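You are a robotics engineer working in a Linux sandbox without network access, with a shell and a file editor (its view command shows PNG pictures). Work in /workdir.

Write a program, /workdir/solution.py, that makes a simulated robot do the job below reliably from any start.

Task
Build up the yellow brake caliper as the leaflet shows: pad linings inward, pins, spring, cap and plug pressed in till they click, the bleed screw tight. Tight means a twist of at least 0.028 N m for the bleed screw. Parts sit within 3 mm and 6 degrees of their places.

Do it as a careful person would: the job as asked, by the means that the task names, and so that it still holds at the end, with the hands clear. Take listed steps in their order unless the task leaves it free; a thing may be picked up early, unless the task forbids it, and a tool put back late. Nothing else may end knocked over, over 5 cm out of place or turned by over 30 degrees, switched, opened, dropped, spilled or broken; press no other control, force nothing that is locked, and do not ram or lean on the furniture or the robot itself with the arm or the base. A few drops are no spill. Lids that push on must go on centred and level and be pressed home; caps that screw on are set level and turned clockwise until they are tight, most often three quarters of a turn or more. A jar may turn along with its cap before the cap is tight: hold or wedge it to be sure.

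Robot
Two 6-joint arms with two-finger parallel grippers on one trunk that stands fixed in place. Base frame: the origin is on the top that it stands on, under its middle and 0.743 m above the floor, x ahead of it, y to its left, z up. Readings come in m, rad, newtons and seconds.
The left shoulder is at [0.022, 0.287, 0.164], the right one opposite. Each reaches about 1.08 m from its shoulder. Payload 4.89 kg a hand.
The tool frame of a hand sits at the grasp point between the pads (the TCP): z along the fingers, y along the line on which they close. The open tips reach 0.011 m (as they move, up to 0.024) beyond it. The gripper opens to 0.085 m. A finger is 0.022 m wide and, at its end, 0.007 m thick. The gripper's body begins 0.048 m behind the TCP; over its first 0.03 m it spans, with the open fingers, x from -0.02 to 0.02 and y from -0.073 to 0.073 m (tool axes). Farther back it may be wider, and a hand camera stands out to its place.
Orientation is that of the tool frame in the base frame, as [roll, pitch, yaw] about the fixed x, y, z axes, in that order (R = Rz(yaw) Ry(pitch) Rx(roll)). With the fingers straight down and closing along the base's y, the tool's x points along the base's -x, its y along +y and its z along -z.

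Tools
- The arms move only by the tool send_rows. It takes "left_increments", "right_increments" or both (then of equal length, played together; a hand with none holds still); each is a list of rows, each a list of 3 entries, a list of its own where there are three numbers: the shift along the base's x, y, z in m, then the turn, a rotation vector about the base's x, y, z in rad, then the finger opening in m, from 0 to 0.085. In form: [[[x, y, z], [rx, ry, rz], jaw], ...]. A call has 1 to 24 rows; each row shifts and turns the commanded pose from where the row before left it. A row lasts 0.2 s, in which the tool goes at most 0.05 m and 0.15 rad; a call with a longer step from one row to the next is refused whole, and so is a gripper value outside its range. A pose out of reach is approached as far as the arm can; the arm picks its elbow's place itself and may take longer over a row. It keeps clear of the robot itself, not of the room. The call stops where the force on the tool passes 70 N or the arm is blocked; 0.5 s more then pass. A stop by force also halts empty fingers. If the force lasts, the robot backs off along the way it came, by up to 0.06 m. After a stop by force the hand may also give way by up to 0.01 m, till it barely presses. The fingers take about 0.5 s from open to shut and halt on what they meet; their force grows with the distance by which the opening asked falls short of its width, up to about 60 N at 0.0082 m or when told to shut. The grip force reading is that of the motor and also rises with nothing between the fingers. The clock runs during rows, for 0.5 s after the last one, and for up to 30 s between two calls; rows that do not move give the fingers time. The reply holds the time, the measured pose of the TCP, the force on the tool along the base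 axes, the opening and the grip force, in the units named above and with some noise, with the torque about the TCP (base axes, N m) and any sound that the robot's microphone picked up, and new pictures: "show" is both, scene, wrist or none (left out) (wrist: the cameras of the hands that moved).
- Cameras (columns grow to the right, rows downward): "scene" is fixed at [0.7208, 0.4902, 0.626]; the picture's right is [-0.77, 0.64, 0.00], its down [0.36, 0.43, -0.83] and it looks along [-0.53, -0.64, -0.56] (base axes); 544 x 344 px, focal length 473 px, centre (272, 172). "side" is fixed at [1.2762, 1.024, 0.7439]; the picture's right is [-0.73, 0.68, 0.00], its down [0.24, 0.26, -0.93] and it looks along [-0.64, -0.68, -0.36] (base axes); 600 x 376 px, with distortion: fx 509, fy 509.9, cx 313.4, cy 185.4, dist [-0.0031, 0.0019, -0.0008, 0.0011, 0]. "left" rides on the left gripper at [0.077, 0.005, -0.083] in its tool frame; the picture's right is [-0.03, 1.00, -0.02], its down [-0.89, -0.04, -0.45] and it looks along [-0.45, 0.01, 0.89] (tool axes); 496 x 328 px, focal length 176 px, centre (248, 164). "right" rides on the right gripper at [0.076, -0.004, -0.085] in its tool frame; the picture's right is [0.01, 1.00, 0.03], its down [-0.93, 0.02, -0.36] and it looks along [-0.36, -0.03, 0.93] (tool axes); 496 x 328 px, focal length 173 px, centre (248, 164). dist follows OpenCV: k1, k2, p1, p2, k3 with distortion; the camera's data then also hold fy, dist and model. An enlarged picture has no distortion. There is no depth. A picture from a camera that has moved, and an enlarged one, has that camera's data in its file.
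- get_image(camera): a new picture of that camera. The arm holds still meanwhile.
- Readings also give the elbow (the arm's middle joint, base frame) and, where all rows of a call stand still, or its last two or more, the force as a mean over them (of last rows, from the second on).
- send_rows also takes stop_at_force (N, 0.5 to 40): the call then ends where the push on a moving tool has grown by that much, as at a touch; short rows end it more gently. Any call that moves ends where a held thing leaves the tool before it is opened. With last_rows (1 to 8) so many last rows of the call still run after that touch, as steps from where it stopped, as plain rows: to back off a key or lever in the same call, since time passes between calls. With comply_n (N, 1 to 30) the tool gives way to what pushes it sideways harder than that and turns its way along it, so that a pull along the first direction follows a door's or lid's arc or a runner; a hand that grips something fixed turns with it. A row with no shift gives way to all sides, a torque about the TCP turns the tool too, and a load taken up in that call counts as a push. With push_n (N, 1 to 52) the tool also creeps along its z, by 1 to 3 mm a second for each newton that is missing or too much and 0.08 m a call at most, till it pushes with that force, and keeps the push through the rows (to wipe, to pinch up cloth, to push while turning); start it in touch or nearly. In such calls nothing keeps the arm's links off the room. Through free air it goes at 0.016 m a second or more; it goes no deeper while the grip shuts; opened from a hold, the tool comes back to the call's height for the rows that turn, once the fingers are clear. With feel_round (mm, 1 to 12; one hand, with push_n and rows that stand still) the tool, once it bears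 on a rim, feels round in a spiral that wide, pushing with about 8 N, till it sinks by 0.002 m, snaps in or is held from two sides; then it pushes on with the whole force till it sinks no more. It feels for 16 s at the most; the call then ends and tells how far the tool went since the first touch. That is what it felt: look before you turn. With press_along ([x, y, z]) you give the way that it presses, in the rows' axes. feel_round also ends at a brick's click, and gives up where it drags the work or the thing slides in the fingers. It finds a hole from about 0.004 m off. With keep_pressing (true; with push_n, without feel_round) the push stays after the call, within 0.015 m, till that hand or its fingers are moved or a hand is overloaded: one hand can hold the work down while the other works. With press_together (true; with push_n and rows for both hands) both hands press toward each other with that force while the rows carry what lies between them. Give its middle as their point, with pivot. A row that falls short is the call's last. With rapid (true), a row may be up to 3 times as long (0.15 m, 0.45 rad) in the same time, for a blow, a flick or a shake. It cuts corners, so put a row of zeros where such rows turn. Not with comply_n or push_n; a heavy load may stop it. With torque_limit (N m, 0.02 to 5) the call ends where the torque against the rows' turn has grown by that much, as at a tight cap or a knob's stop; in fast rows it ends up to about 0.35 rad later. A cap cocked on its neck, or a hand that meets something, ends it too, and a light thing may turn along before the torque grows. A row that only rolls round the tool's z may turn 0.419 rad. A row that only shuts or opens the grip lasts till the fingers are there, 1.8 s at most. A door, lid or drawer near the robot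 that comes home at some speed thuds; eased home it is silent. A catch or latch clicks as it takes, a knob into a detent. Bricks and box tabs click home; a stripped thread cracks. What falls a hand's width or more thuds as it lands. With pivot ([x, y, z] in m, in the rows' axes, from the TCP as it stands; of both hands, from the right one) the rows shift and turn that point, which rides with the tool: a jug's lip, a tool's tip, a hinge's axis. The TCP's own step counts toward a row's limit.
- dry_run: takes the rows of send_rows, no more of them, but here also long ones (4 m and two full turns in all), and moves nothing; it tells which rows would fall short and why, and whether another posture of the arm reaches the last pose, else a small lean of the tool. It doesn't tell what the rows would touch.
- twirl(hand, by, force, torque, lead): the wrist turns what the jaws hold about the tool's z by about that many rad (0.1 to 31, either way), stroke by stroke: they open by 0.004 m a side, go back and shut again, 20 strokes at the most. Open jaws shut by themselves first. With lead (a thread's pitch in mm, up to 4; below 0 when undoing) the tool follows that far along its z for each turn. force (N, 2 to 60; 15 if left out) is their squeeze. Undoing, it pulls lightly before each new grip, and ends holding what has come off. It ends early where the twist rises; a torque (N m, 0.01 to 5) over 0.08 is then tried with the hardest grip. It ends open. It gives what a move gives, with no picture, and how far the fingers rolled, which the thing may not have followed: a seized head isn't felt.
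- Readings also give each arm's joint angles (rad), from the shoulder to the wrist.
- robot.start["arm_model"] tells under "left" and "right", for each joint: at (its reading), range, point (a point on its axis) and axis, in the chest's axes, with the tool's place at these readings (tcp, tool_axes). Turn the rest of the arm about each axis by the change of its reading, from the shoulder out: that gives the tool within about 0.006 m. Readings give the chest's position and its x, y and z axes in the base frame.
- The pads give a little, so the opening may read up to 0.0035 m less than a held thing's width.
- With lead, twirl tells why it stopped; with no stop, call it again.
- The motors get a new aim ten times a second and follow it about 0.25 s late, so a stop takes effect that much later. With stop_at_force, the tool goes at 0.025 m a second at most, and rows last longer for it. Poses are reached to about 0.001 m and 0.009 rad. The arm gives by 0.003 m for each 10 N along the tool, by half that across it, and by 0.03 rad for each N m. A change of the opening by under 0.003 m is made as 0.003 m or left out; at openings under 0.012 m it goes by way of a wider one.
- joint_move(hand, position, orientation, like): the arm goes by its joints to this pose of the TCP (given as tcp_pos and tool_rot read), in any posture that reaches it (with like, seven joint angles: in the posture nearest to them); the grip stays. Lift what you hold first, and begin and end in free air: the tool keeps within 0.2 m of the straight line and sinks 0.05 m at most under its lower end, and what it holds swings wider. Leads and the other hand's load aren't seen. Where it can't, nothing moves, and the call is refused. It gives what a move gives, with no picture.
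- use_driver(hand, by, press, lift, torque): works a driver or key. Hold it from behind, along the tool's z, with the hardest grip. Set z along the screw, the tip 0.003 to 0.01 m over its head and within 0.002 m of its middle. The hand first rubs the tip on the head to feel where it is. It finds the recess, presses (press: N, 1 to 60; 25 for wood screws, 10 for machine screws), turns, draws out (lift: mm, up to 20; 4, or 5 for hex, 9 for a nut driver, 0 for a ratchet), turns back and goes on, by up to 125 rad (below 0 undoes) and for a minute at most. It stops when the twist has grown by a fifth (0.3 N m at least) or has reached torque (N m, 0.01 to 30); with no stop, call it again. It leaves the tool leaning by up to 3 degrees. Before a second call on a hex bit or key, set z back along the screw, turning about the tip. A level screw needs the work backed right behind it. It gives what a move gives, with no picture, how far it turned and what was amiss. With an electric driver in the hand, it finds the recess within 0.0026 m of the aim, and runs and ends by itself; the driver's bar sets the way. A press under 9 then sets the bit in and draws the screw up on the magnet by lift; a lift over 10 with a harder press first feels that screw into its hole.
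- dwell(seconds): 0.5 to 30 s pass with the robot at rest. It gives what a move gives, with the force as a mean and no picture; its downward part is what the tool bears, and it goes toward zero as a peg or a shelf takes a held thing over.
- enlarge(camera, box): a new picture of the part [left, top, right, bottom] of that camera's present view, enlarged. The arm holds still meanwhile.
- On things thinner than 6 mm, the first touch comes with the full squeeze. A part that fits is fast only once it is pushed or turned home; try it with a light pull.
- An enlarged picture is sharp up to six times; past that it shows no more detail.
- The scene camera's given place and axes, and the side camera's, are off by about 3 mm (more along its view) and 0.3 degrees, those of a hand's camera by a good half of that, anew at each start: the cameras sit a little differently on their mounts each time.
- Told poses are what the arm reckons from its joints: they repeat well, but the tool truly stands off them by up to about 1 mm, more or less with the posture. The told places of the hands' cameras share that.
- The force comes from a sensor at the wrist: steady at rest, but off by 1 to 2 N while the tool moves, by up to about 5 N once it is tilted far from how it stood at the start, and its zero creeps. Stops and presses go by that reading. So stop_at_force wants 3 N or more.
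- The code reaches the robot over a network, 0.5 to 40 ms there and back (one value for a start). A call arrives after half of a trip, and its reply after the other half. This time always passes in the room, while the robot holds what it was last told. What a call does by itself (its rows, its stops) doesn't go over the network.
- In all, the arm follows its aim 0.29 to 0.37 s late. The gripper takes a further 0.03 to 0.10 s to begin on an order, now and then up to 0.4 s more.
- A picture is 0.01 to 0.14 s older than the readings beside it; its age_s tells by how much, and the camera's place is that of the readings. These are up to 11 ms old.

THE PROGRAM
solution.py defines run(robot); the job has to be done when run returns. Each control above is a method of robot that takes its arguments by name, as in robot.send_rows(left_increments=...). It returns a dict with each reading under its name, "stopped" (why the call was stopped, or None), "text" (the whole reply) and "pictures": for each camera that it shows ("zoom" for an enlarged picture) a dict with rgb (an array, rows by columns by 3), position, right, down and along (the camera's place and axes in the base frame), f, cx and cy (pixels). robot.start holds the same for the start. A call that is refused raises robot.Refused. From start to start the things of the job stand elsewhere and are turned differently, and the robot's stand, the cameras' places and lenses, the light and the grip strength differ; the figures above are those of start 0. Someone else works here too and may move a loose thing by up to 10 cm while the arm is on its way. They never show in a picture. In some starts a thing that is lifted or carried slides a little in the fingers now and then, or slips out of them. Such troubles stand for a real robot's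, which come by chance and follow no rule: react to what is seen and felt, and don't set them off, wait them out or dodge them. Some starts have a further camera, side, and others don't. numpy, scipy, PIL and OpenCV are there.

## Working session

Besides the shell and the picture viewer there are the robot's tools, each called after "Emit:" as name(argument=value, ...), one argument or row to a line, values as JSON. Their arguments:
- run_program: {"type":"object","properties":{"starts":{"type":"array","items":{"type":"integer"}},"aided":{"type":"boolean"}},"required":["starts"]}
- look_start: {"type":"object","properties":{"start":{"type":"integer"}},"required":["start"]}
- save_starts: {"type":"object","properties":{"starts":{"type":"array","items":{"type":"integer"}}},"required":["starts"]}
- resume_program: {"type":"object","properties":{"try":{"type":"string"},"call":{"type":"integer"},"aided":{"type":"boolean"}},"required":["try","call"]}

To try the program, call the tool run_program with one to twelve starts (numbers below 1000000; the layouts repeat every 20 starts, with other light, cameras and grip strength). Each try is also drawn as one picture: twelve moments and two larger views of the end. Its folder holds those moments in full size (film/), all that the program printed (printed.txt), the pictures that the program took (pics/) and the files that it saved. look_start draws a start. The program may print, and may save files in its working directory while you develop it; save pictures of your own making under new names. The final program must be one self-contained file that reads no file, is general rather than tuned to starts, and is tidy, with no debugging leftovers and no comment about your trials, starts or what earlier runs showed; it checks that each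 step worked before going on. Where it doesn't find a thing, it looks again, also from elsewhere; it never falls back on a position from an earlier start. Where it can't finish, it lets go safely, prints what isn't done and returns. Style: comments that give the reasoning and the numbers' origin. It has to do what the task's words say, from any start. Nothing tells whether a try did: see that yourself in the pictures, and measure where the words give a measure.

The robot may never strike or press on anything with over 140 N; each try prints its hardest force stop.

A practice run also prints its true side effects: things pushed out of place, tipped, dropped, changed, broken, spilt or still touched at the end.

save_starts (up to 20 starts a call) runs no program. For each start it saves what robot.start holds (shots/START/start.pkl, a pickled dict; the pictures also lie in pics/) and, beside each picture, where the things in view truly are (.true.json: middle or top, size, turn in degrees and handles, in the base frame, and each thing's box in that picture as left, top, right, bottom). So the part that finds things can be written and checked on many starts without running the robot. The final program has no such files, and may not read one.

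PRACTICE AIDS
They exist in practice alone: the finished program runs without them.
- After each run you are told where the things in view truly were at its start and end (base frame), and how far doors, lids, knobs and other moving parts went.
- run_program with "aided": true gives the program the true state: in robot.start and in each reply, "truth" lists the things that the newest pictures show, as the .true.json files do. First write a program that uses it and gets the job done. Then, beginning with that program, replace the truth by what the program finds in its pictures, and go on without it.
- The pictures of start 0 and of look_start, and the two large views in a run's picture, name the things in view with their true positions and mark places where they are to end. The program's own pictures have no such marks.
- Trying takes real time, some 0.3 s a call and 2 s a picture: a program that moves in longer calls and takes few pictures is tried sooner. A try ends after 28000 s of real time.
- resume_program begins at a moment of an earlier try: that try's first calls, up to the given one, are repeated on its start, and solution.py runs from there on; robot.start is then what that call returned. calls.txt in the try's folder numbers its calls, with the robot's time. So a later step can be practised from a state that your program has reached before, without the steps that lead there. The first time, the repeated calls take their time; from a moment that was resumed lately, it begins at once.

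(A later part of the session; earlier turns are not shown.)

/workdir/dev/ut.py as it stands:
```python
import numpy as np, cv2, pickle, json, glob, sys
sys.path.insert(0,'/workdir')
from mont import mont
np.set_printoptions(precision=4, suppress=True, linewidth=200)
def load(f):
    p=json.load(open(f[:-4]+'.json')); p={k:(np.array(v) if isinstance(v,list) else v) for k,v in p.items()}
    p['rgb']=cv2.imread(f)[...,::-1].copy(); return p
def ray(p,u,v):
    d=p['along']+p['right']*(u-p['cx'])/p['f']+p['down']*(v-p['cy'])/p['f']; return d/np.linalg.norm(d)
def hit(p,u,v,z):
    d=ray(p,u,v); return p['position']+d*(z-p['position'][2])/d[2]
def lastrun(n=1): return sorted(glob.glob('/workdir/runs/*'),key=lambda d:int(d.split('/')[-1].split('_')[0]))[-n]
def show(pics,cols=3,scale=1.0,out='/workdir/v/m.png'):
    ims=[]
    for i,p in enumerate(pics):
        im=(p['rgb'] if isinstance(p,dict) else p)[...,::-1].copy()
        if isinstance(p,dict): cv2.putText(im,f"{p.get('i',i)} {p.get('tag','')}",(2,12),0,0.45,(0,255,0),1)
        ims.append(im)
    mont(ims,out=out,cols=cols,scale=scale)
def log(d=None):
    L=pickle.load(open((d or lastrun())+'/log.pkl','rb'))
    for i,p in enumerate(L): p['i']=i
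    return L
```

View /workdir/v/m.png

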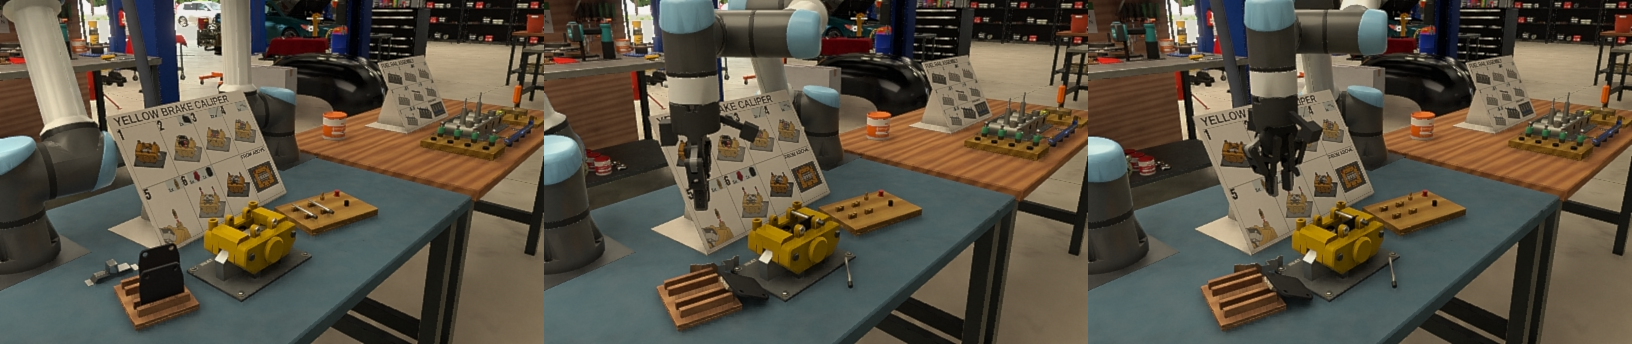

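```bash
cd /workdir && ls src dev | head -120 && wc -l src/*.py && cat mk.sh && cat dev/t46.py && cat dev/lib.py
```

```text
dev:
armv.py
base.py
block_fit.pkl
cal_fit.pkl
cal_fit2.pkl
cstat.py
dd.py
debug.py
drop.py
e1.py
e10.py
e11.py
e12.py
e13.py
e14.py
e16.py
e2.py
e3.py
e4.py
e5.py
e6.py
e7.py
e8.py
e9.py
ed.py
exp1.py
fingers2.pkl
fitdims.py
kin.py
leafv.py
lib.py
m_block.py
m_cal.py
m_cal2.py
m_fing.py
m_rack.py
m_rack2.py
mech.py
noside.py
p1.py
p2.py
p3.py
p4.py
p5.py
p6.py
p7.py
probe1.py
r1.py
survey2.pkl
sv.py
t10.py
t11.py
t12.py
t13.py
t14.py
t15.py
t16.py
t17.py
t18.py
t19.py
t2.py
t20.py
t21.py
t22.py
t23.py
t24.py
t25.py
t3.py
t30.py
t31.py
t32.py
t33.py
t34.py
t35.py
t36.py
t37.py
t38.py
t39.py
t4.py
t40.py
t41.py
t42.py
t43.py
t44.py
t45.py
t46.py
t5.py
t6.py
t7.py
t8.py
t9.py
tr.sh
tri.py
ut.py

src:
a_head.py
b_shape.py
c_models.py
d_arm.py
e_vision.py
f_search.py
g_rig.py
h_room.py
i_bench.py
j_parts.py
k_survey.py
l_job.py
   101 src/a_head.py
   113 src/b_shape.py
   156 src/c_models.py
    96 src/d_arm.py
   237 src/e_vision.py
   265 src/f_search.py
   144 src/g_rig.py
    86 src/h_room.py
   130 src/i_bench.py
   248 src/j_parts.py
   318 src/k_survey.py
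   366 src/l_job.py
  2260 total
#!/bin/bash
# mk.sh [extra dev files]: builds solution.py from src (plus the extras)
cd /workdir; cat src/*.py > solution.py
for f in "$@"; do echo >> solution.py; cat dev/$f >> solution.py; done
python -m py_compile solution.py && wc -l solution.py
from lib import *
import time
ims=[]
for s,n,name in ((61,57,'first pin'),(69,34,'back pad'),(69,397,'first pin'),(62,902,'spring'),(68,839,'spring'),(69,475,'spring'),(71,83,'spring'),(61,173,'first pin')):
    L=Log(f'044_start{s}'); k=min(i for i,f in enumerate(L.F) if f['shots'] and f['shots'][0]>=n and f['caller']=='match_among')
    J,part,b=job_at(L,k); shot=L.shot(n); part.traces=[shot.pose.p]
    J.rig.close_ups=lambda *a:[shot]; J.survey.as_fallen=lambda part,pose,eye:None
    S=J.survey; t=time.time(); log=[]; st=S.sites
    def sites(p,sh):
        for x in st(p,sh): log.append((round(x.promise),(x.points[0]*1000).round().tolist())); yield x
    S.sites=sites
    pl=plainness; res=[]
    def plainness(b,*a): m=pl(b,*a); res.append((m,b)); return m
    S.spot(part,shot); plainness=pl
    m,b=max(res,key=lambda r:r[0],default=(0,None)); print(s,part.name,round(m,2),round(time.time()-t,1),log)
    u=unexplained(shot,J.bench.others(part)); im=(shot.rgb*(0.4+0.6*u.heed[...,None])).astype(np.uint8)
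    if b:
        for p in outline(b,shot)[1]: cv2.circle(im,p.round().astype(int).tolist(),1,(0,255,0),-1)
    ims.append(im)
show(ims,4)
from ut import *
import os
src=''.join(open(f'/workdir/src/{f}').read() for f in sorted(os.listdir('/workdir/src')) if f.endswith('.py'))
exec(compile(src,'/tmp/all.py','exec')); open('/tmp/all.py','w').write(src)
A=np.array
def around(s):
    L=pickle.load(open(f'/workdir/data/around{s}.pkl','rb'))
    st=pickle.load(open(f'/workdir/shots/{s}/start.pkl','rb'))
    for c,p in st['pictures'].items(): L.append({**p,'cam':c,'tag':'start','read':st})
    cams={p['cam']:Camera(p['cam'],p) for p in L if p['tag']=='full'}
    S=[]
    for p in L:
        c=p['cam']; r=p['read']
        sh=Shot(cams[c],p,r)
        sh.tag=p['tag']; sh.read=r; S.append(sh)
    T={}
    for p in L:
        for t in p.get('truth') or []: T[(t['name'],tuple(t['centre']))]=t
    for f in glob.glob(f'/workdir/shots/{s}/pics/*.true.json'):
        for t in json.load(open(f))['things']: T[(t['name'],tuple(t['centre']))]=t
    return S,list(T.values())
def crop(sh,pt,half,out=400,bodies=(),txt=''):
    c=sh.project(A(pt,float)); r=half*sh.f/sh.pose.into(pt)[2]; k=out/2/r
    M=A([[k,0,out/2-k*c[0]],[0,k,out/2-k*c[1]]])
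    im=cv2.warpAffine(sh.rgb,M,(out,out),flags=cv2.INTER_CUBIC).clip(0,255).astype(np.uint8)
    for b in bodies:
        for u,v in outline(b,sh,bodies,3/k)[1]*k+M[:,2]:
            if 0<=u<out-1 and 0<=v<out-1: im[int(round(v)),int(round(u))]=(0,255,0)
    cv2.putText(im,txt,(2,out-6),0,0.45,(255,0,255),1)
    return im
def best(S,pt,n=3,b=30):
    pt=A(pt,float); o=sorted([s for s in S if s.inside(s.project(pt),b)],key=lambda s:-s.f/norm(s.pose.p-pt)); R={}
    for s in o: R.setdefault(s.camera.name,s)
    return list(R.values())[:n]
class Log:
    def __init__(s,d):
        if not d.startswith('/'): d=sorted(glob.glob(f'/workdir/runs/*{d}'))[-1]
        s.d=d; s.S,s.F=pickle.load(open(d+'/log.pkl','rb')); s.cams={}
    def pic(s,n):
        p=dict(s.S[n]); p['rgb']=cv2.imread(s.d+'/'+p['rgb']) if isinstance(p['rgb'],str) else cv2.imdecode(p['rgb'],1); return p
    def shot(s,n,pose=None):
        p=s.pic(n); sh=Shot(Camera(p['cam'],p),p,p['read']); sh.n=n
        if pose is None:
            near=[(abs(m-n),m,c) for f in s.F for m,c in zip(f['shots'],f['cams']) if s.S[m]['cam']==p['cam']]
            if near:
                _,m,c=min(near[::-1],key=lambda x:x[0]); q=s.S[m]
                sh.told=sh.told@(Pose(q['position'],np.column_stack([q['right'],q['down'],q['along']])).inverse()@Pose(*c))
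        else: sh.told=Pose(*pose)
        return sh
    def fit(s,k):
        f=s.F[k]; G=globals()
        return Body(G[f['shape']],Pose(*f['pose']),f['hand']),[s.shot(n,c) for n,c in zip(f['shots'],f['cams'])],[Body(G[n],Pose(*p),h) for n,p,h in f['others'] if n]
    def view(s,k,out=400,half=None,ov=True):
        b,shots,o=s.fit(k); R=[]
        for sh in shots:
            pt=b.pose_in(sh).out(b.shape.middle); h=half or b.shape.radius*1.3+0.006
            im=crop(sh,pt,h,out,(),f'#{k} {sh.camera.name}{sh.n} m{s.F[k]["match"]:.2f}')
            c=sh.project(pt); kk=out/2/(h*sh.f/sh.pose.into(pt)[2])
            for u,v in (outline(b,sh,o,5/kk)[1]-c)*kk+out/2:
                if ov and 1<=u<out-1 and 1<=v<out-1: im[int(round(v)),int(round(u))]=(0,255,0)
            R.append(im)
        return R
class FakeRig:
    def __init__(s,read): s.readings=read; s.jaws={h:0.02 for h in HANDS}
    def tool(s,h): return tool_pose(s.readings,h)
def bench_at(L,k):
    """Bench as it stood at fit k"""
    b,shots,o=L.fit(k); B=Bench(FakeRig(L.S[L.F[k]['shots'][0]]['read'])); B.things=o
    cal=[t for t in o+[b] if t.shape is CALIPER][0]; B.height,B.size=cal.pose.p[2],cal.pose.s
    return B,cal,b
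def job_at(L,k):
    """a Job without a robot, as things stood at fit k"""
    B,cal,b=bench_at(L,k); R=type('R',(),{})
    global Rig; real=Rig; fake=B.rig; fake.first_shots=[]; Rig=lambda r:fake; J=Job(None); Rig=real
    J.bench.height,J.bench.size=B.height,B.size
    for t in B.things:
        u=next((u for u in J.bench.things[::-1] if u.shape is t.shape and not u.pose),None)
        if u: u.pose=t.pose
    J.survey.wide_shots=[L.shot(n) for n in range(9) if L.S[n]['cam']!='side' and L.S[n]['f']<600]
    J.survey.calibrated=set(HANDS)
    part=next((p for p in J.parts if p.shape is b.shape and not p.pose),None)
    return J,part,b
```

```bash
cd /workdir && cat src/k_survey.py
```

```text
# ---------------------------------------------------------------------------------------------
# Finding the things
# ---------------------------------------------------------------------------------------------

WORK_RADIUS = 0.6  # the job's things stand round the caliper; what is further off is another's

# A place where a loose part may lie. promise: how well its outline fits there. ground: the colour
# of what it would lie on. ways: for each way that it can lie, its poses all round.
Site = collections.namedtuple("Site", "promise points reach ground ways")


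class Survey:
    """Finds the things on the bench and keeps their places up to date."""

    def __init__(self, bench, parts):
        self.bench, self.rig, self.parts = bench, bench.rig, parts
        self.caliper, self.leaflet, self.block, self.rack = self.large = [
            Body(shape, None) for shape in (CALIPER, LEAFLET, BLOCK, RACK)]
        bench.things = self.large + parts
        self.wide_shots = [shot for shot in self.rig.first_shots if shot.camera.name != "side"]
        self.caliper_shots = []
        self.calibrated = set()

    def look_around(self):
        """Finds the large things. Till then the arms only draw back, rise and roll."""
        wanted = ((self.caliper, YELLOW), (self.leaflet, PAPER), (self.block, WOOD), (self.rack, WOOD))
        for furthest, height, rolls in ((0.45, 0.5, (-1.5, -2.85)), (0.35, 0.62, (-2.2, 0)), (0.27, 0.42, (-1, -2))):
            for roll in rolls:
                for hand in HANDS:
                    swing, reach, _, _ = bearings(hand, self.wide_shots[0].tools[hand])
                    goal = held_out(hand, swing, np.clip(reach - 0.04, 0.22, furthest), height, roll)
                    self.rig.move(hand, *swung(hand, self.rig.tool(hand), goal))
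                self.wide_shots += [self.rig.shot(hand) for hand in HANDS]
            self.wide_shots.append(self.rig.shot("scene"))
            if all(thing.pose or self.find_upright(thing, colour) for thing, colour in wanted):
                return
        raise Trouble("the caliper, the leaflet, the block and the rack were not all found")

    def candidates(self, shape, colour, count):
        """Poses on the bench where the colours suggest such a thing."""
        places = ColourMap(self.wide_shots, self.bench.height).places(
            shape, colour, self.bench.size, [thing for thing in self.large if thing.pose])
        return itertools.islice((pose for pose in itertools.islice(places, 40) if self.is_near(pose.p)), count)

    def is_near(self, place):
        return not self.caliper.pose or norm(place - self.caliper.pose.p) < WORK_RADIUS

    def find_upright(self, thing, colour):
        """Tries the likely places of a thing with close-ups from all cameras, where they stand."""
        shape, others, found = thing.shape, self.bench.others(thing), []
        # The caliper tells the bench's height and the size; only the leaflet has a size of its own.
        doubts = doubt(0.01, 0.004 if shape is CALIPER else 0.001, 0, 0.1, 0.04 * (shape in (CALIPER, LEAFLET)))
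        for guess in self.candidates(shape, colour, 5):
            if thing is self.leaflet:
                shots = self.wide_shots[-8:]
                poses = [pose for size in (0.95, 1, 1.06) for pose in spun(Pose(guess.p, guess.R, size), range(-12, 13, 4))]
            else:
                shots = self.rig.close_ups(self.rig.cameras, guess.out(shape.skin[::20]), 0.05, others)
                poses = spun(guess, np.arange(0, 180, 7.5))
            body = match_among(shape, poses, shots, 0.02 + shape.radius / 8, doubts, others)
            right_way_round(body, shots, doubts, others)
            if thing is self.caliper:
                calibrated_fit(body, shots + self.wide_shots, doubts, others)
            found.append((body, shots))
            if body.match > (LIKELY if thing is self.caliper else SURE):
                break
        best, shots = max(found, key=lambda entry: entry[0].match, default=(thing, []))
        if best.match < LIKELY:
            return False
        thing.pose = best.pose
        if thing is self.caliper:
            self.bench.height, self.bench.size, self.caliper_shots = thing.pose.p[2], thing.pose.s, shots
            balance(thing, shots, others)
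            right_way_round(thing, shots, doubts, others)
        if thing is self.rack:
            self.sort_out(thing, shots)  # the pads stand tall enough to be in an arm's way
        return True

    def calibrate(self, hand):
        """Looks at the caliper from three sides and at the hand's own fingers. That gives the true
        seat of its camera, and the caliper's place and size to about half a millimetre."""
        bench, rig, caliper = self.bench, self.rig, self.caliper
        if hand in self.calibrated:
            return
        # A sideways step gives the depth, a half turn the camera's own offset.
        poses = [pose for roll, aside in ((-1.5, 0.09), (-1.5, -0.09), (1.5, 0.09))
                 for pose in sorted(bench.viewpoints(hand, caliper.pose.p, aside),
                                    key=lambda pose: abs(Posture(hand, pose).roll - roll) + 10 * pose.p[2])[:1]]
        bench.make_way(hand, poses)
        rig.grip(hand, WIDE_OPEN)
        shots = []
        for pose in poses:
            bench.travel(hand, pose)
            shots += rig.close_ups([hand], caliper.pose.out(CALIPER.skin[::20]), 5 * MM)
        pads = box((-0.011, 0.011), (-0.05, 0.05), (-0.027, 0.011))
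        shots += rig.close_ups([hand], rig.tool(hand).out(pads), 4 * MM)
        doubts = doubt(0.01, 0.01, 0.001, 0.05, 0.03)
        self.caliper_shots += shots
        calibrated_fit(caliper, self.caliper_shots, doubts, bench.others(caliper))
        if judge(caliper, shots, bench.others()) < LIKELY:
            raise Trouble("the caliper does not show clearly from close by")
        self.calibrated.add(hand)
        balance(caliper, shots, bench.others(caliper))
        rise = caliper.pose.p[2] - bench.height
        bench.height, bench.size = caliper.pose.p[2], caliper.pose.s
        for thing in bench.others(caliper, self.leaflet):
            thing.pose = Pose(thing.pose.p + rise * Z, thing.pose.R, bench.size)

    def sort_out(self, holder, shots):
        """Looks in a holder's places for those of its parts that have yet to be seen."""
        for part in self.parts:
            shape, homes, play = HOMES.get(part.shape, (None,) * 3)
            if shape is not holder.shape or part.pose:
                continue
            if homes:
                poses = [holder.pose @ home for home in homes]
                enough = SURE if part.traces else 0.3 if part.shape is PAD else LIKELY
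                points = np.vstack([pose.out(part.shape.patch.corners) for pose in poses])
                closer = self.rig.close_ups([shot.camera.name for shot in shots], points, play)
                body = self.best_of(part, poses, play, closer or shots)
                body.match *= part.trust(body)
            else:
                body, enough = self.spot(part, shots[0]), PLAIN
            part.pose = body.pose if body.match >= enough else None

    def best_of(self, part, poses, reach, shots):
        """The best match for a part so far round some poses."""
        others, doubts = self.bench.others(part), doubt(3 * MM, 0.4 * MM, 0.003, 0.1)
        body = match_among(part.shape, poses, shots, reach, doubts, others, part.colour)
        if body.pose:
            body.match *= self.colour_weight(part, body, shots)
        return body

    def colour_weight(self, part, body, shots):
        """A match for a part counts for half where its colour does not show."""
        if not part.colour:
            return 1
        return min(1, 0.5 + 1.7 * max(tint(body, shot, part.colour, self.bench.others(part)) for shot in shots))

    def confirm(self, part, shots):
        """Whether a part still lies where it was seen, give or take a few mm; measures it anew."""
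        poses = spun(part.pose, (-20, 0, 20) if part.shape is SCREW else (0,))
        body = max((self.best_of(part, poses, reach, shots) for reach in (0, 5 * MM)), key=lambda body: body.match)
        if body.match >= LIKELY:
            part.pose = body.pose
        return body.match >= LIKELY

    def sites(self, part, shot):
        """Whatever has a part's colour and breadth in a picture from above, the plainest first. A
        long part that has fallen is better told by edges that belong to nothing else."""
        bench, shape = self.bench, part.shape
        scale, is_long = shot.scale(shot.at_height(shot.size / 2, bench.height)), shape.radius > 0.03
        if is_long and part.traces:
            sign, pixels = shape, strays(shot, shape.radius * scale)
        else:
            breadth = math.sqrt(np.sort(np.ptp(shape.patch.corners, axis=0))[:2].prod())
            sign, pixels = shape.patch, blobs(shot, part.kind.colour, breadth * scale)
        for pixel in pixels:
            ray = shot.at_height(pixel, bench.height + np.arange(0.25, 110, 0.5) * MM)
            free = ray[shot.shows(ray, self.large)]
            if not len(free) or not shot.shows(ray[8:9], [self.leaflet])[0] or not self.is_near(free[0]):
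                continue
            stands = spun(upright(free[0], 0, bench.size), range(0, 360, 6 if is_long else 15))
            ways = [[pose.shifted(shot.at_height(pixel, middle[2]) - middle) for stand in stands
                     for pose in [stand @ rest] for middle in [pose.out(sign.middle)]] for rest in RESTS[shape]]
            for promise, _ in sweep(shape, sum(ways, []), [shot], sign.radius, bench.others(part), part.colour)[:1]:
                yield Site(promise, free[:20], sign.radius, BENCH if len(free) == len(ray) else WOOD, ways)

    def spot(self, part, shot):
        """Looks closely at the most promising sites for a part. Returns the best match."""
        others, best, waiting = self.bench.others(part), Body(part.shape, None), []
        sites = self.sites(part, unexplained(shot, others))
        for count in (2, 4, 0) if part.traces and part.shape.radius > 0.03 else (3, 5, 20, 0, 0):
            waiting = sorted([*waiting, *itertools.islice(sites, count)], key=lambda site: site.promise)
            if not waiting or best.match > PLAIN:
                break
            site = waiting.pop()
            for close in self.rig.close_ups([shot.camera.name], site.points, 2 * part.shape.radius):
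                close = unexplained(close, others)
                for poses in site.ways:
                    body = self.best_of(part, poses, site.reach, [close])
                    if body.match > best.match:
                        body.match = plainness(body, close, [site.ground], others) * part.trust(body)
                    best = max(best, body, key=lambda body: body.match)
        return self.as_fallen(part, best.pose, shot.pose.p) if part.traces and best.match > 0.15 else best

    def as_fallen(self, part, pose, eye):
        """A part that has fallen may lie aslant on anything. Looks at it from both sides, and fits
        it freely from round the level pose that it seemed to have from the eye."""
        shape, middle, shots = part.shape, pose.out(part.shape.middle), []
        for side in (-1, 1):
            self.bench.go_over(middle + side * 0.05 * np.cross(pose.R[:, 0], Z))
            shots += self.rig.close_ups([self.bench.busy], pose.out(shape.skin), 0.025)
            self.calibrate(self.bench.busy)
        level, others = Body(shape, pose), self.bench.others(part)
        if len(shots) < 2:
            return level
        shots = [unexplained(shot, others) for shot in shots]
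        axes = upright(middle, math.atan2(*pose.R[1::-1, 0]))
        tilted = [Body(shape, (axes @ at(0, 0, 0, 0, tip) @ axes.inverse() @ pose).shifted(nearer * MM * unit(eye - middle)))
                  for tip in box((-50, -25, 0, 25, 50), (-15, 0, 15), [0]) for nearer in (-3, 5, 13)
                  if shape is not PIN or not tip[0]]
        free = max(tilted, key=lambda body: fit(body, shots, doubt(5 * MM, 5 * MM, 0.2, 0.2), [6 * MM, *NEAR], others))
        best = level if fit(level, shots, doubt(3 * MM, 0.7 * MM, 0.003, 0.1), NEAR, others) > free.match - 0.08 else free
        best.match *= self.colour_weight(part, best, shots)
        best.match = max(plainness(best, shot, [BENCH, WOOD], others) for shot in shots) * part.trust(best)
        return best

    def in_hole(self, part, shots, likely=()):
        """The best match for a part that sits in the caliper, at a likely pose or anywhere along its
        way in: the fingers may have slid along it, and a click takes it in by itself."""
        backs = np.arange(0, part.kind.stroke, 5 * MM)
        return self.settled(part, [*likely, *(on_way(part, part.seat, self.caliper, back) for back in backs)], shots)

    def settled(self, part, poses, shots):
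        """Fits a part that sits in its hole, from several first poses; the first is the likeliest.
        The hole holds it sideways but lets it tilt: a pin that is half out droops by some 4 degrees."""
        kind, caliper = part.kind, self.caliper.pose
        mouth = Pose(caliper.out(part.seat.out(kind.nose) - (kind.stroke - 6 * MM) * kind.way), caliper.R)
        play = 2 * MM if part.shape in (PAD, SPRING) else 0.3 * MM
        doubts = np.array([*np.maximum(play, 3 * MM * np.abs(kind.way)), 0.04, 0.04, 0.1 if part.shape is SCREW else 0.02, 0])
        turns = {PIN: [ZERO, 4 * X], SCREW: [ZERO, -20 * Z, 20 * Z]}.get(part.shape, [ZERO])
        bodies = [Body(part.shape, mouth @ at(0, 0, 0, 0, by) @ mouth.inverse() @ pose) for pose in poses for by in turns]
        for body in bodies:
            fit(body, shots, doubts, NEAR, self.bench.others(part), hinge=mouth)
            if part.shape in (PLUG, CAP):  # the bare boss and screw have much the same outlines
                body.match *= self.colour_weight(part, body, shots)
        # A pose that is mostly hidden matches too easily, so the number of edge points counts as well.
        return max(bodies, key=lambda body: (
            body.match + 0.15 * math.log1p(body.points) + 0.04 * (body in bodies[:len(turns)])))

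    def follow(self, holder, shots):
        """Measures a holder again, as someone may have moved it along with what is on it."""
        before, others = holder.pose, self.bench.others(holder)
        riders = [part for part in others if part in self.parts and
                  np.all(np.abs(before.into(part.pose.p)[:2]) < holder.shape.corners.max(0)[:2])]
        doubts, near = doubt(5 * MM, 0.3 * MM, 0, 0.05), Body(holder.shape, before)
        if fit(near, shots, doubts, NEAR, others) < LIKELY and near.points > 100:
            near = match_among(holder.shape, spun(before, range(-40, 41, 5)), shots, 0.11, doubts, self.large[:2])
        if near.match > LIKELY and near.points > 100:
            holder.pose = near.pose
            for part in riders:
                part.pose = holder.pose @ before.inverse() @ part.pose

    def places_for(self, part):
        """Where to look: where it last was, in its holder, where its colour shows, round the caliper."""
        yield from part.traces[:2]
        yield from (holder.pose.p for holder in self.large if holder.shape is HOMES.get(part.shape, [None])[0])
        yield from (place + 0.13 * way for place in part.traces[:1] for way in (X, -X, Y, -Y))
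        self.wide_shots += [self.rig.shot(name) for name in (*HANDS, "scene")]
        since_moved = self.wide_shots[-3:] if part.traces else self.wide_shots
        specks = ColourMap(since_moved, self.bench.height).specks(part.kind.colour, self.large)
        yield from itertools.islice(filter(self.is_near, itertools.islice(specks, 20)), 3)
        yield from (self.caliper.pose.out((x, y, 0)) for x in (-0.2, 0.2, 0, -0.4, 0.4) for y in (0.12, -0.08))

    def find(self, part):
        """Looks for a part from above, place after place, till it is sure or has looked everywhere."""
        seen, found = [], [Body(part.shape, None)]
        for place in self.places_for(part):
            place = place * (1, 1, 0) + self.bench.height * Z
            under_leaflet = LEAFLET.clearance(self.leaflet.pose.into([place])) < 0.01
            if under_leaflet or any(norm(place - other) < 0.04 for other in seen):
                continue
            seen.append(place)
            for shot in self.bench.look_at(place, 0.12):
                for holder in (self.block, self.rack):
                    if norm(holder.pose.p - place) < 0.2:
                        self.follow(holder, [shot])
                        self.sort_out(holder, [shot])
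                if part.pose:
                    return
                if part.traces and norm(self.caliper.pose.p - place) < 0.12:
                    seated = (self.caliper.pose @ part.seat).out(part.shape.skin)
                    found.append(self.in_hole(part, self.close_look(shot.camera.name, seated, part.kind.stroke)))
                if found[-1].match < PLAIN:
                    found.append(self.spot(part, shot))
            if found[-1].match > PLAIN:
                break
        best = max(found, key=lambda body: body.match)
        if best.match < LIKELY:
            raise Trouble("it was not found")
        part.pose = best.pose

    def tell_ends(self, cap):
        """Settles which way round the cap lies. Its ends have the same outline, but the open one is
        half as bright in the middle as on its rim, or less; the closed one is even."""
        shots = self.rig.close_ups([self.bench.busy], cap.pose.out(CAP.skin), 8 * MM)
        if not shots or abs(unit(cap.pose.into(shots[0].pose.p))[2]) < 0.45:
            self.bench.look_at(cap.pose.out(0.16 * Z), 0.05)
            shots = self.rig.close_ups([self.bench.busy], cap.pose.out(CAP.skin), 8 * MM)
        if shots and self.confirm(cap, shots):
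            shot, top_shows = shots[0], cap.pose.into(shots[0].pose.p)[2] > 0
            rings = (cap.pose.out(MM * circle(ZERO if top_shows else -CAP_LENGTH * Z, 2, radius)) for radius in (2.4, 5.2))
            middle, rim = (np.median(sample(shot.smooth(0.7)[0], shot.project(ring))) for ring in rings)
            if (middle < 0.7 * rim) == top_shows:
                cap.pose = cap.pose @ at(0, 0, -CAP_LENGTH, 0, 180 * Y)

    def clearings(self):
        """Three free places of the bench near the caliper."""
        places = ColourMap(self.wide_shots, self.bench.height).clearings(self.caliper.pose.p, self.large)
        return list(itertools.islice(places, 3))

    def close_look(self, hand, points, margin=0.025):
        """Close-ups near the caliper, from the hand and the fixed cameras. An arm's told pose is off
        by up to 1 mm, so the caliper is measured anew by its camera, and the others are tied to that."""
        caliper, fixed = self.caliper, [name for name in self.rig.cameras if name not in HANDS]
        covers = [thing for thing in self.bench.things if thing.pose and thing is not caliper]
        shots = self.rig.close_ups([hand], points, max(margin, 0.025))
        if hand in self.calibrated:
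            fit(caliper, shots, doubt(0.7 * MM, 0.1 * MM, 0, 0.001), FINE, covers)
        for shot in self.rig.close_ups(fixed, points, max(margin, 0.025), [self.leaflet]):
            gauge = Body(CALIPER, caliper.pose)
            if fit(gauge, [shot], doubt(1.5 * MM, 1.5 * MM), NEAR[1:], covers) > LIKELY:
                shot.told = shot.told.shifted(caliper.pose.p - gauge.pose.p)
                shots.append(shot)
        return shots
```

```bash
cd /workdir && cat src/f_search.py
```

```text
# ---------------------------------------------------------------------------------------------
# Searching: colour tells roughly where a thing may be, its edges tell whether it is there
# ---------------------------------------------------------------------------------------------

# Ranges of log(blue / red), log(green / red) and log(brightness). They hold for a camera that shows
# the caliper's grey plate in these proportions, with a margin for the shifts of the things' colours.
PLATE = np.array([1.055, 1.0, 0.945])
YELLOW = ((-9, -1.2), (-0.8, 0), (3.4, 9))
WOOD = ((-1.15, -0.45), (-0.5, -0.13), (3.9, 9))
PAPER = ((-0.4, 0), (-0.25, 0.08), (4.4, 9))
STEEL = ((-0.45, 0.06), (-0.3, 0.07), (4.2, 9))
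BENCH = ((0.04, 0.7), (0.02, 0.5), (3.3, 5.15))
BRASS = ((-2.3, -0.45), (-0.6, 0), (3.4, 9))
RED = ((-9, -0.7), (-9, -0.7), (3.3, 9))
BLACK = ((-0.6, 0.13), (-0.35, 0.1), (0, 4.3))
DRAB = ((-0.75, 0.12), (-0.38, 0.1), (0, 4.9))
CELL = 6 * MM
BENCH_GRID = np.stack(np.meshgrid(np.arange(-0.45, 0.9, CELL), np.arange(-0.75, 0.75, CELL), [0.0],
                                  indexing="ij"), -1)[:, :, 0]


def likeness(rgb, colour):
    """How well (0..1) pixel values fit a colour's ranges."""
    red, green, blue = np.moveaxis(np.log(rgb + 4), -1, 0)
    result = 1
    for value, (low, high), soft in zip((blue - red, green - red, np.log(rgb.mean(-1) + 4)), colour,
                                        (0.12, 0.08, 0.3)):
        result = result * (0.5 + np.minimum(value - low, high - value) / soft).clip(0, 1)
    return result


def balance(caliper, shots, others):
    """Sets the gains of each camera that has enough of the caliper's plate in view."""
    plate = caliper.pose.out(MM * box(range(-95, 96, 10), range(-65, 66, 10), [6.1]))
    colours = collections.defaultdict(list)
    for shot in shots:
        shown = plate[shot.shows(plate, [caliper, *others])]
        colours[shot.camera] += list(sample(shot.smooth(0.7)[0], shot.project(shown)))
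    for camera, seen in colours.items():
        if len(seen) > 20:
            grey = np.median(seen, 0) + 4
            camera.gains = (PLATE * grey.mean() / grey).clip(0.8, 1.25)


class ColourMap:
    """What several pictures agree on about the colours at some height over the whole bench."""

    def __init__(self, shots, bench):
        self.shots, self.bench = shots, bench

    def level(self, height):
        """For each picture: what it shows over the grid at this height, and how much that counts."""
        points = BENCH_GRID + (self.bench + height) * Z
        views = []
        for shot in self.shots:
            sparse = points[::3, ::3]
            shown = shot.shows(sparse.reshape(-1, 3)).reshape(sparse.shape[:2])
            # A steep view counts for more: less stands in its way.
            steep = unit(shot.pose.p - sparse)[..., 2].clip(0.2)
            weight = cv2.resize((shown * steep).astype(np.float32), points.shape[1::-1])
            views.append((shot.camera.gains * sample(shot.smooth(0.7)[0], shot.project(points)), weight))
        return views

    def of(self, colour, height):
        """The share of the views that show this colour. For the bare bench one view is enough,
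        since a thing beside it may stand in the way of the others."""
        views = self.level(height)
        if colour == BENCH:
            return np.max([likeness(rgb, colour) * (2 * weight).clip(0, 1) for rgb, weight in views], 0)
        return sum(likeness(rgb, colour) * weight for rgb, weight in views) / (
            0.1 + sum(weight for _, weight in views))

    def specks(self, colour, known):
        """Places where a little of this colour has the bare bench around it, the likeliest first."""
        share, bench, around = self.of(colour, 0.01), self.of(BENCH, 0), (round(0.1 / CELL),) * 2
        scores = cv2.GaussianBlur(share * (1 - bench / 2), (0, 0), 1.5) - cv2.blur(share, around)
        scores *= cv2.blur(bench, around)
        for side in MIRROR.values():
            scores[np.abs(BENCH_GRID - SHOULDER * side)[..., :2].max(2) < FOOT_HALF] = 0
        return (place for place, _ in self.peaks(scores[None], known, 0.06))

    def clearings(self, near, known):
        """Places with a hand's span of bare bench around them, those near to a point first."""
        scores = cv2.blur(self.of(BENCH, 0), (round(0.16 / CELL),) * 2)
        scores /= 1 + np.linalg.norm(BENCH_GRID - near, axis=2)
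        return (place for place, _ in self.peaks(scores[None], known, 0.15))

    def peaks(self, scores, known, apart):
        """The places and layers of a stack of maps that score best where no known thing stands."""
        for thing in known:
            local = thing.pose.into(BENCH_GRID)[..., :2]
            scores[:, np.all(np.abs(local) < thing.shape.corners[:, :2].max(0) + 0.01, 2)] = 0
        while True:
            layer, row, column = np.unravel_index(scores.argmax(), scores.shape)
            yield BENCH_GRID[row, column] + self.bench * Z, layer
            scores[:, np.linalg.norm(BENCH_GRID - BENCH_GRID[row, column], axis=2) < apart] = 0

    def places(self, shape, colour, size, known):
        """Upright poses of a thing, the likeliest first: it has its colour, the bench shows around
        it, and no known thing stands there."""
        body = shape.skin[shape.skin[:, 2] > 0.3 * shape.corners[:, 2].max()]
        body = size * body[np.linspace(0, len(body) - 1, 60).astype(int)]
        step = max(0.02, round(body[:, 2].max() / 4, 2))
        angles = np.arange(24) * 15 * DEG
        ring = np.column_stack([np.cos(angles), np.sin(angles), 0 * angles])
        ring /= np.abs(ring).max(1, keepdims=True)
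        half, share = size * shape.corners.max(0), functools.cache(self.of)

        def mean_over(points, tint, yaw):
            return sum(np.roll(share(tint, step * round(z / step)), (-round(x / CELL), -round(y / CELL)), (0, 1))
                       for x, y, z in points @ turn(yaw * Z).T) / len(points)

        scores = np.array([(0.1 + mean_over(body, colour, yaw)) * (
            mean_over(ring * (1.1 * half + 0.01), BENCH, yaw) - mean_over(ring * 0.75 * half, BENCH, yaw) / 2)
            for yaw in angles])
        return (upright(place, angles[layer], size)
                for place, layer in self.peaks(scores, known, min(0.05, 0.6 * shape.radius)))


def edge_field(shot, blur):
    """Per pixel, the way that the picture's edges run near it, as a vector of twice their angle."""
    image, grain = shot.smooth(0.7)
    down, right = np.gradient(image, axis=(0, 1))
    xx, yy, xy = (np.sum(a * b, 2) for a, b in ((right, right), (down, down), (right, down)))
    field = np.dstack([xx - yy, 2 * xy]) / (xx + yy + (2 * grain + 2) ** 2)[..., None]
    field = cv2.GaussianBlur(field * shot.heed[..., None], (0, 0), blur) * math.sqrt(1 + blur ** 2 / 2)
    field[[0, -1]] = field[:, [0, -1]] = 0
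    return field


@functools.lru_cache(maxsize=8)
def colour_field(shot, colour):
    field = likeness(shot.camera.gains * shot.smooth(0.7)[0], colour).astype(np.float32)
    field[[0, -1]] = field[:, [0, -1]] = 0
    return field


def blobs(shot, colour, breadth):
    """The pixels where a patch of this colour and about this breadth differs from what lies on all
    sides of it, the plainest first. A mere edge bends the picture's values one way only."""
    values = cv2.GaussianBlur(np.log(shot.rgb.astype(np.float32) + 4), (0, 0), breadth / 3)
    (yy, xy), (_, xx) = (np.gradient(slope, axis=(0, 1)) for slope in np.gradient(values, axis=(0, 1)))
    contrast = np.sqrt((xx * yy - xy ** 2).clip(0)).sum(2) * breadth ** 2
    contrast *= cv2.GaussianBlur(colour_field(shot, colour), (0, 0), breadth / 4)
    return brightest(contrast, 0.25, 1.3 * breadth)


def strays(shot, radius):
    """The pixels round which the most edges lie within this radius."""
    return brightest(cv2.GaussianBlur(np.linalg.norm(edge_field(shot, 1.5), axis=2) ** 2, (0, 0), radius / 3), 0.01, radius)


def brightest(image, least, apart):
    while image.max() > least:
        pixel = cv2.minMaxLoc(image)[3]
        yield np.array(pixel, float)
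        cv2.circle(image, pixel, round(apart), 0, -1)


def unexplained(shot, things):
    """The shot, with the edges of known things set aside."""
    rest = copy.copy(shot)
    rest.heed = np.ones(shot.rgb.shape[:2], np.float32)
    for thing in things:
        for point, pixel, _ in zip(*outline(thing, shot, things)):
            cv2.circle(rest.heed, pixel.round().astype(int).tolist(), 2 + int(0.7 * MM * shot.scale(point)), 0, -1)
    return rest


def face_points(shape, pose, shot, others):
    """Some points of a shape's coloured patch that nothing else hides."""
    skin = shape.patch.skin
    points = pose.out(0.85 * skin[np.linspace(0, len(skin) - 1, 24).astype(int)] + 0.15 * shape.patch.middle)
    return points[shot.shows(points, others)]


def tint(body, shot, colour, others):
    """The share of a body that has this colour in the shot."""
    points = face_points(body.shape, body.pose_in(shot), shot, others)
    return sample(colour_field(shot, colour), shot.project(points)).sum() / max(len(points), 4)


def plainness(body, shot, grounds, others):
    """How surely (0..1) a matched body is the real thing: its edges are found, it is not mostly
    hidden, and the colour of what it is meant to lie on shows around it."""
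    shown = len(outline(body, shot, others)[0]) / max(len(outline(body, shot)[0]), 1)
    rim = cv2.convexHull(shot.project(body.pose.out(body.shape.corners)).astype(np.float32))[:, 0]
    margin = 5 * MM * shot.scale(body.pose.p)
    around = np.vstack([np.linspace(a, b, 1 + int(norm(b - a))) + margin * unit(b - a)[::-1] * (-1, 1)
                        for a, b in zip(rim, np.roll(rim, 1, 0))])
    on_ground = sum(sample(colour_field(shot, ground), around).mean() for ground in grounds)
    return body.match * min(1, shown / 0.7) * min(1, 0.6 + 0.5 * on_ground)


def grid_step(shape):
    """The step of a search for a shape: small enough for a fit to reach it from the nearest place."""
    return 1.3 * MM + shape.radius / 55


def sweep(shape, poses, shots, reach, others=(), colour=None):
    """Slides each pose over a level grid, so far each way. Returns for each one its best score and
    place, the best first."""
    step = grid_step(shape)
    line = step * np.arange(-round(reach / step), round(reach / step) + 1)
    results = []
    for pose in poses:
        shifts = box(line, line, [0])
        for twin in (other for other in others if other.shape is shape):
            apart = pose.out(shape.middle) + shifts - twin.pose.out(shape.middle)
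            shifts = shifts[np.linalg.norm(apart, axis=1) > 0.02]
        weights = np.ones(len(shifts))
        if colour and len(shifts):
            points = face_points(shape, pose, shots[0], others)
            weights = 1 + sample(colour_field(shots[0], colour), shots[0].project(points + shifts[:, None])).sum(1)
            likeliest = np.argsort(-weights)[:400]
            shifts, weights = shifts[likeliest], weights[likeliest]
        scores = np.zeros(len(shifts))
        for shot in shots:
            scale = shot.scale(pose.out(shape.middle))
            points, _, normals = outline(Body(shape, pose), shot, others, scale * shape.radius / 7)
            if len(points):
                field = edge_field(shot, 2 ** (round(2 * math.log2(max(0.5, 0.5 * step * scale))) / 2))
                twice = np.column_stack([normals[:, 0] ** 2 - normals[:, 1] ** 2, 2 * normals.prod(1)])
                scores += np.einsum("spk,pk->s", sample(field, shot.project(points + shifts[:, None])), twice)
        if len(shifts):
            results.append(((scores * weights).max(), pose.shifted(shifts[(scores * weights).argmax()])))
    return sorted(results, key=lambda result: -result[0])


def spun(pose, angles):
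    """The pose turned about the vertical by each of the angles, in degrees."""
    return [Pose(pose.p, turn(angle * DEG * Z) @ pose.R, pose.s) for angle in angles]


def match_among(shape, poses, shots, reach, doubts, others=(), colour=None):
    """The body that fits the shots best, out of those found by sliding the poses so far."""
    bodies = [Body(shape, pose) for _, pose in sweep(shape, poses, shots, reach, others, colour)[:4]]
    for body in bodies:
        fit(body, shots, doubts, grid_step(shape) * np.array([2, 1.5, 1, 0.7, 0.4]), others)
    return max(bodies, key=lambda body: body.match, default=Body(shape, None))


def calibrated_fit(body, shots, doubts, others):
    """A fit that solves the mounting errors of the shots' cameras as well, if it comes out well.
    One that is off by more than a fit reaches is brought near by a search in its picture alone."""
    before = {shot.camera: shot.camera.error for shot in shots}
    fit(body, shots, doubts, 2 * NEAR, others, calibrate=True)
    for shot in shots:
        if judge(body, [shot], others) < LIKELY and body.points > 300:
            seen = match_among(body.shape, [body.pose], [shot], 0.035, doubt(5 * MM, 5 * MM, 0.005, 0.005), others)
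            if seen.match > LIKELY:
                shot.camera.error = shot.camera.error + (*(body.pose.p - seen.pose.p) @ shot.told.R, *ZERO)
    if fit(body, shots, doubts, NEAR, others, calibrate=True) < LIKELY:
        for camera, error in before.items():
            camera.error = error


def right_way_round(body, shots, doubts, others=()):
    """Settles the way that a nearly symmetric thing faces, by fitting it both ways."""
    twin = Body(body.shape, spun(body.pose, [180])[0])
    if fit(twin, shots, doubts, NEAR, others) > fit(body, shots, doubts, NEAR, others):
        body.pose, body.match = twin.pose, twin.match
```

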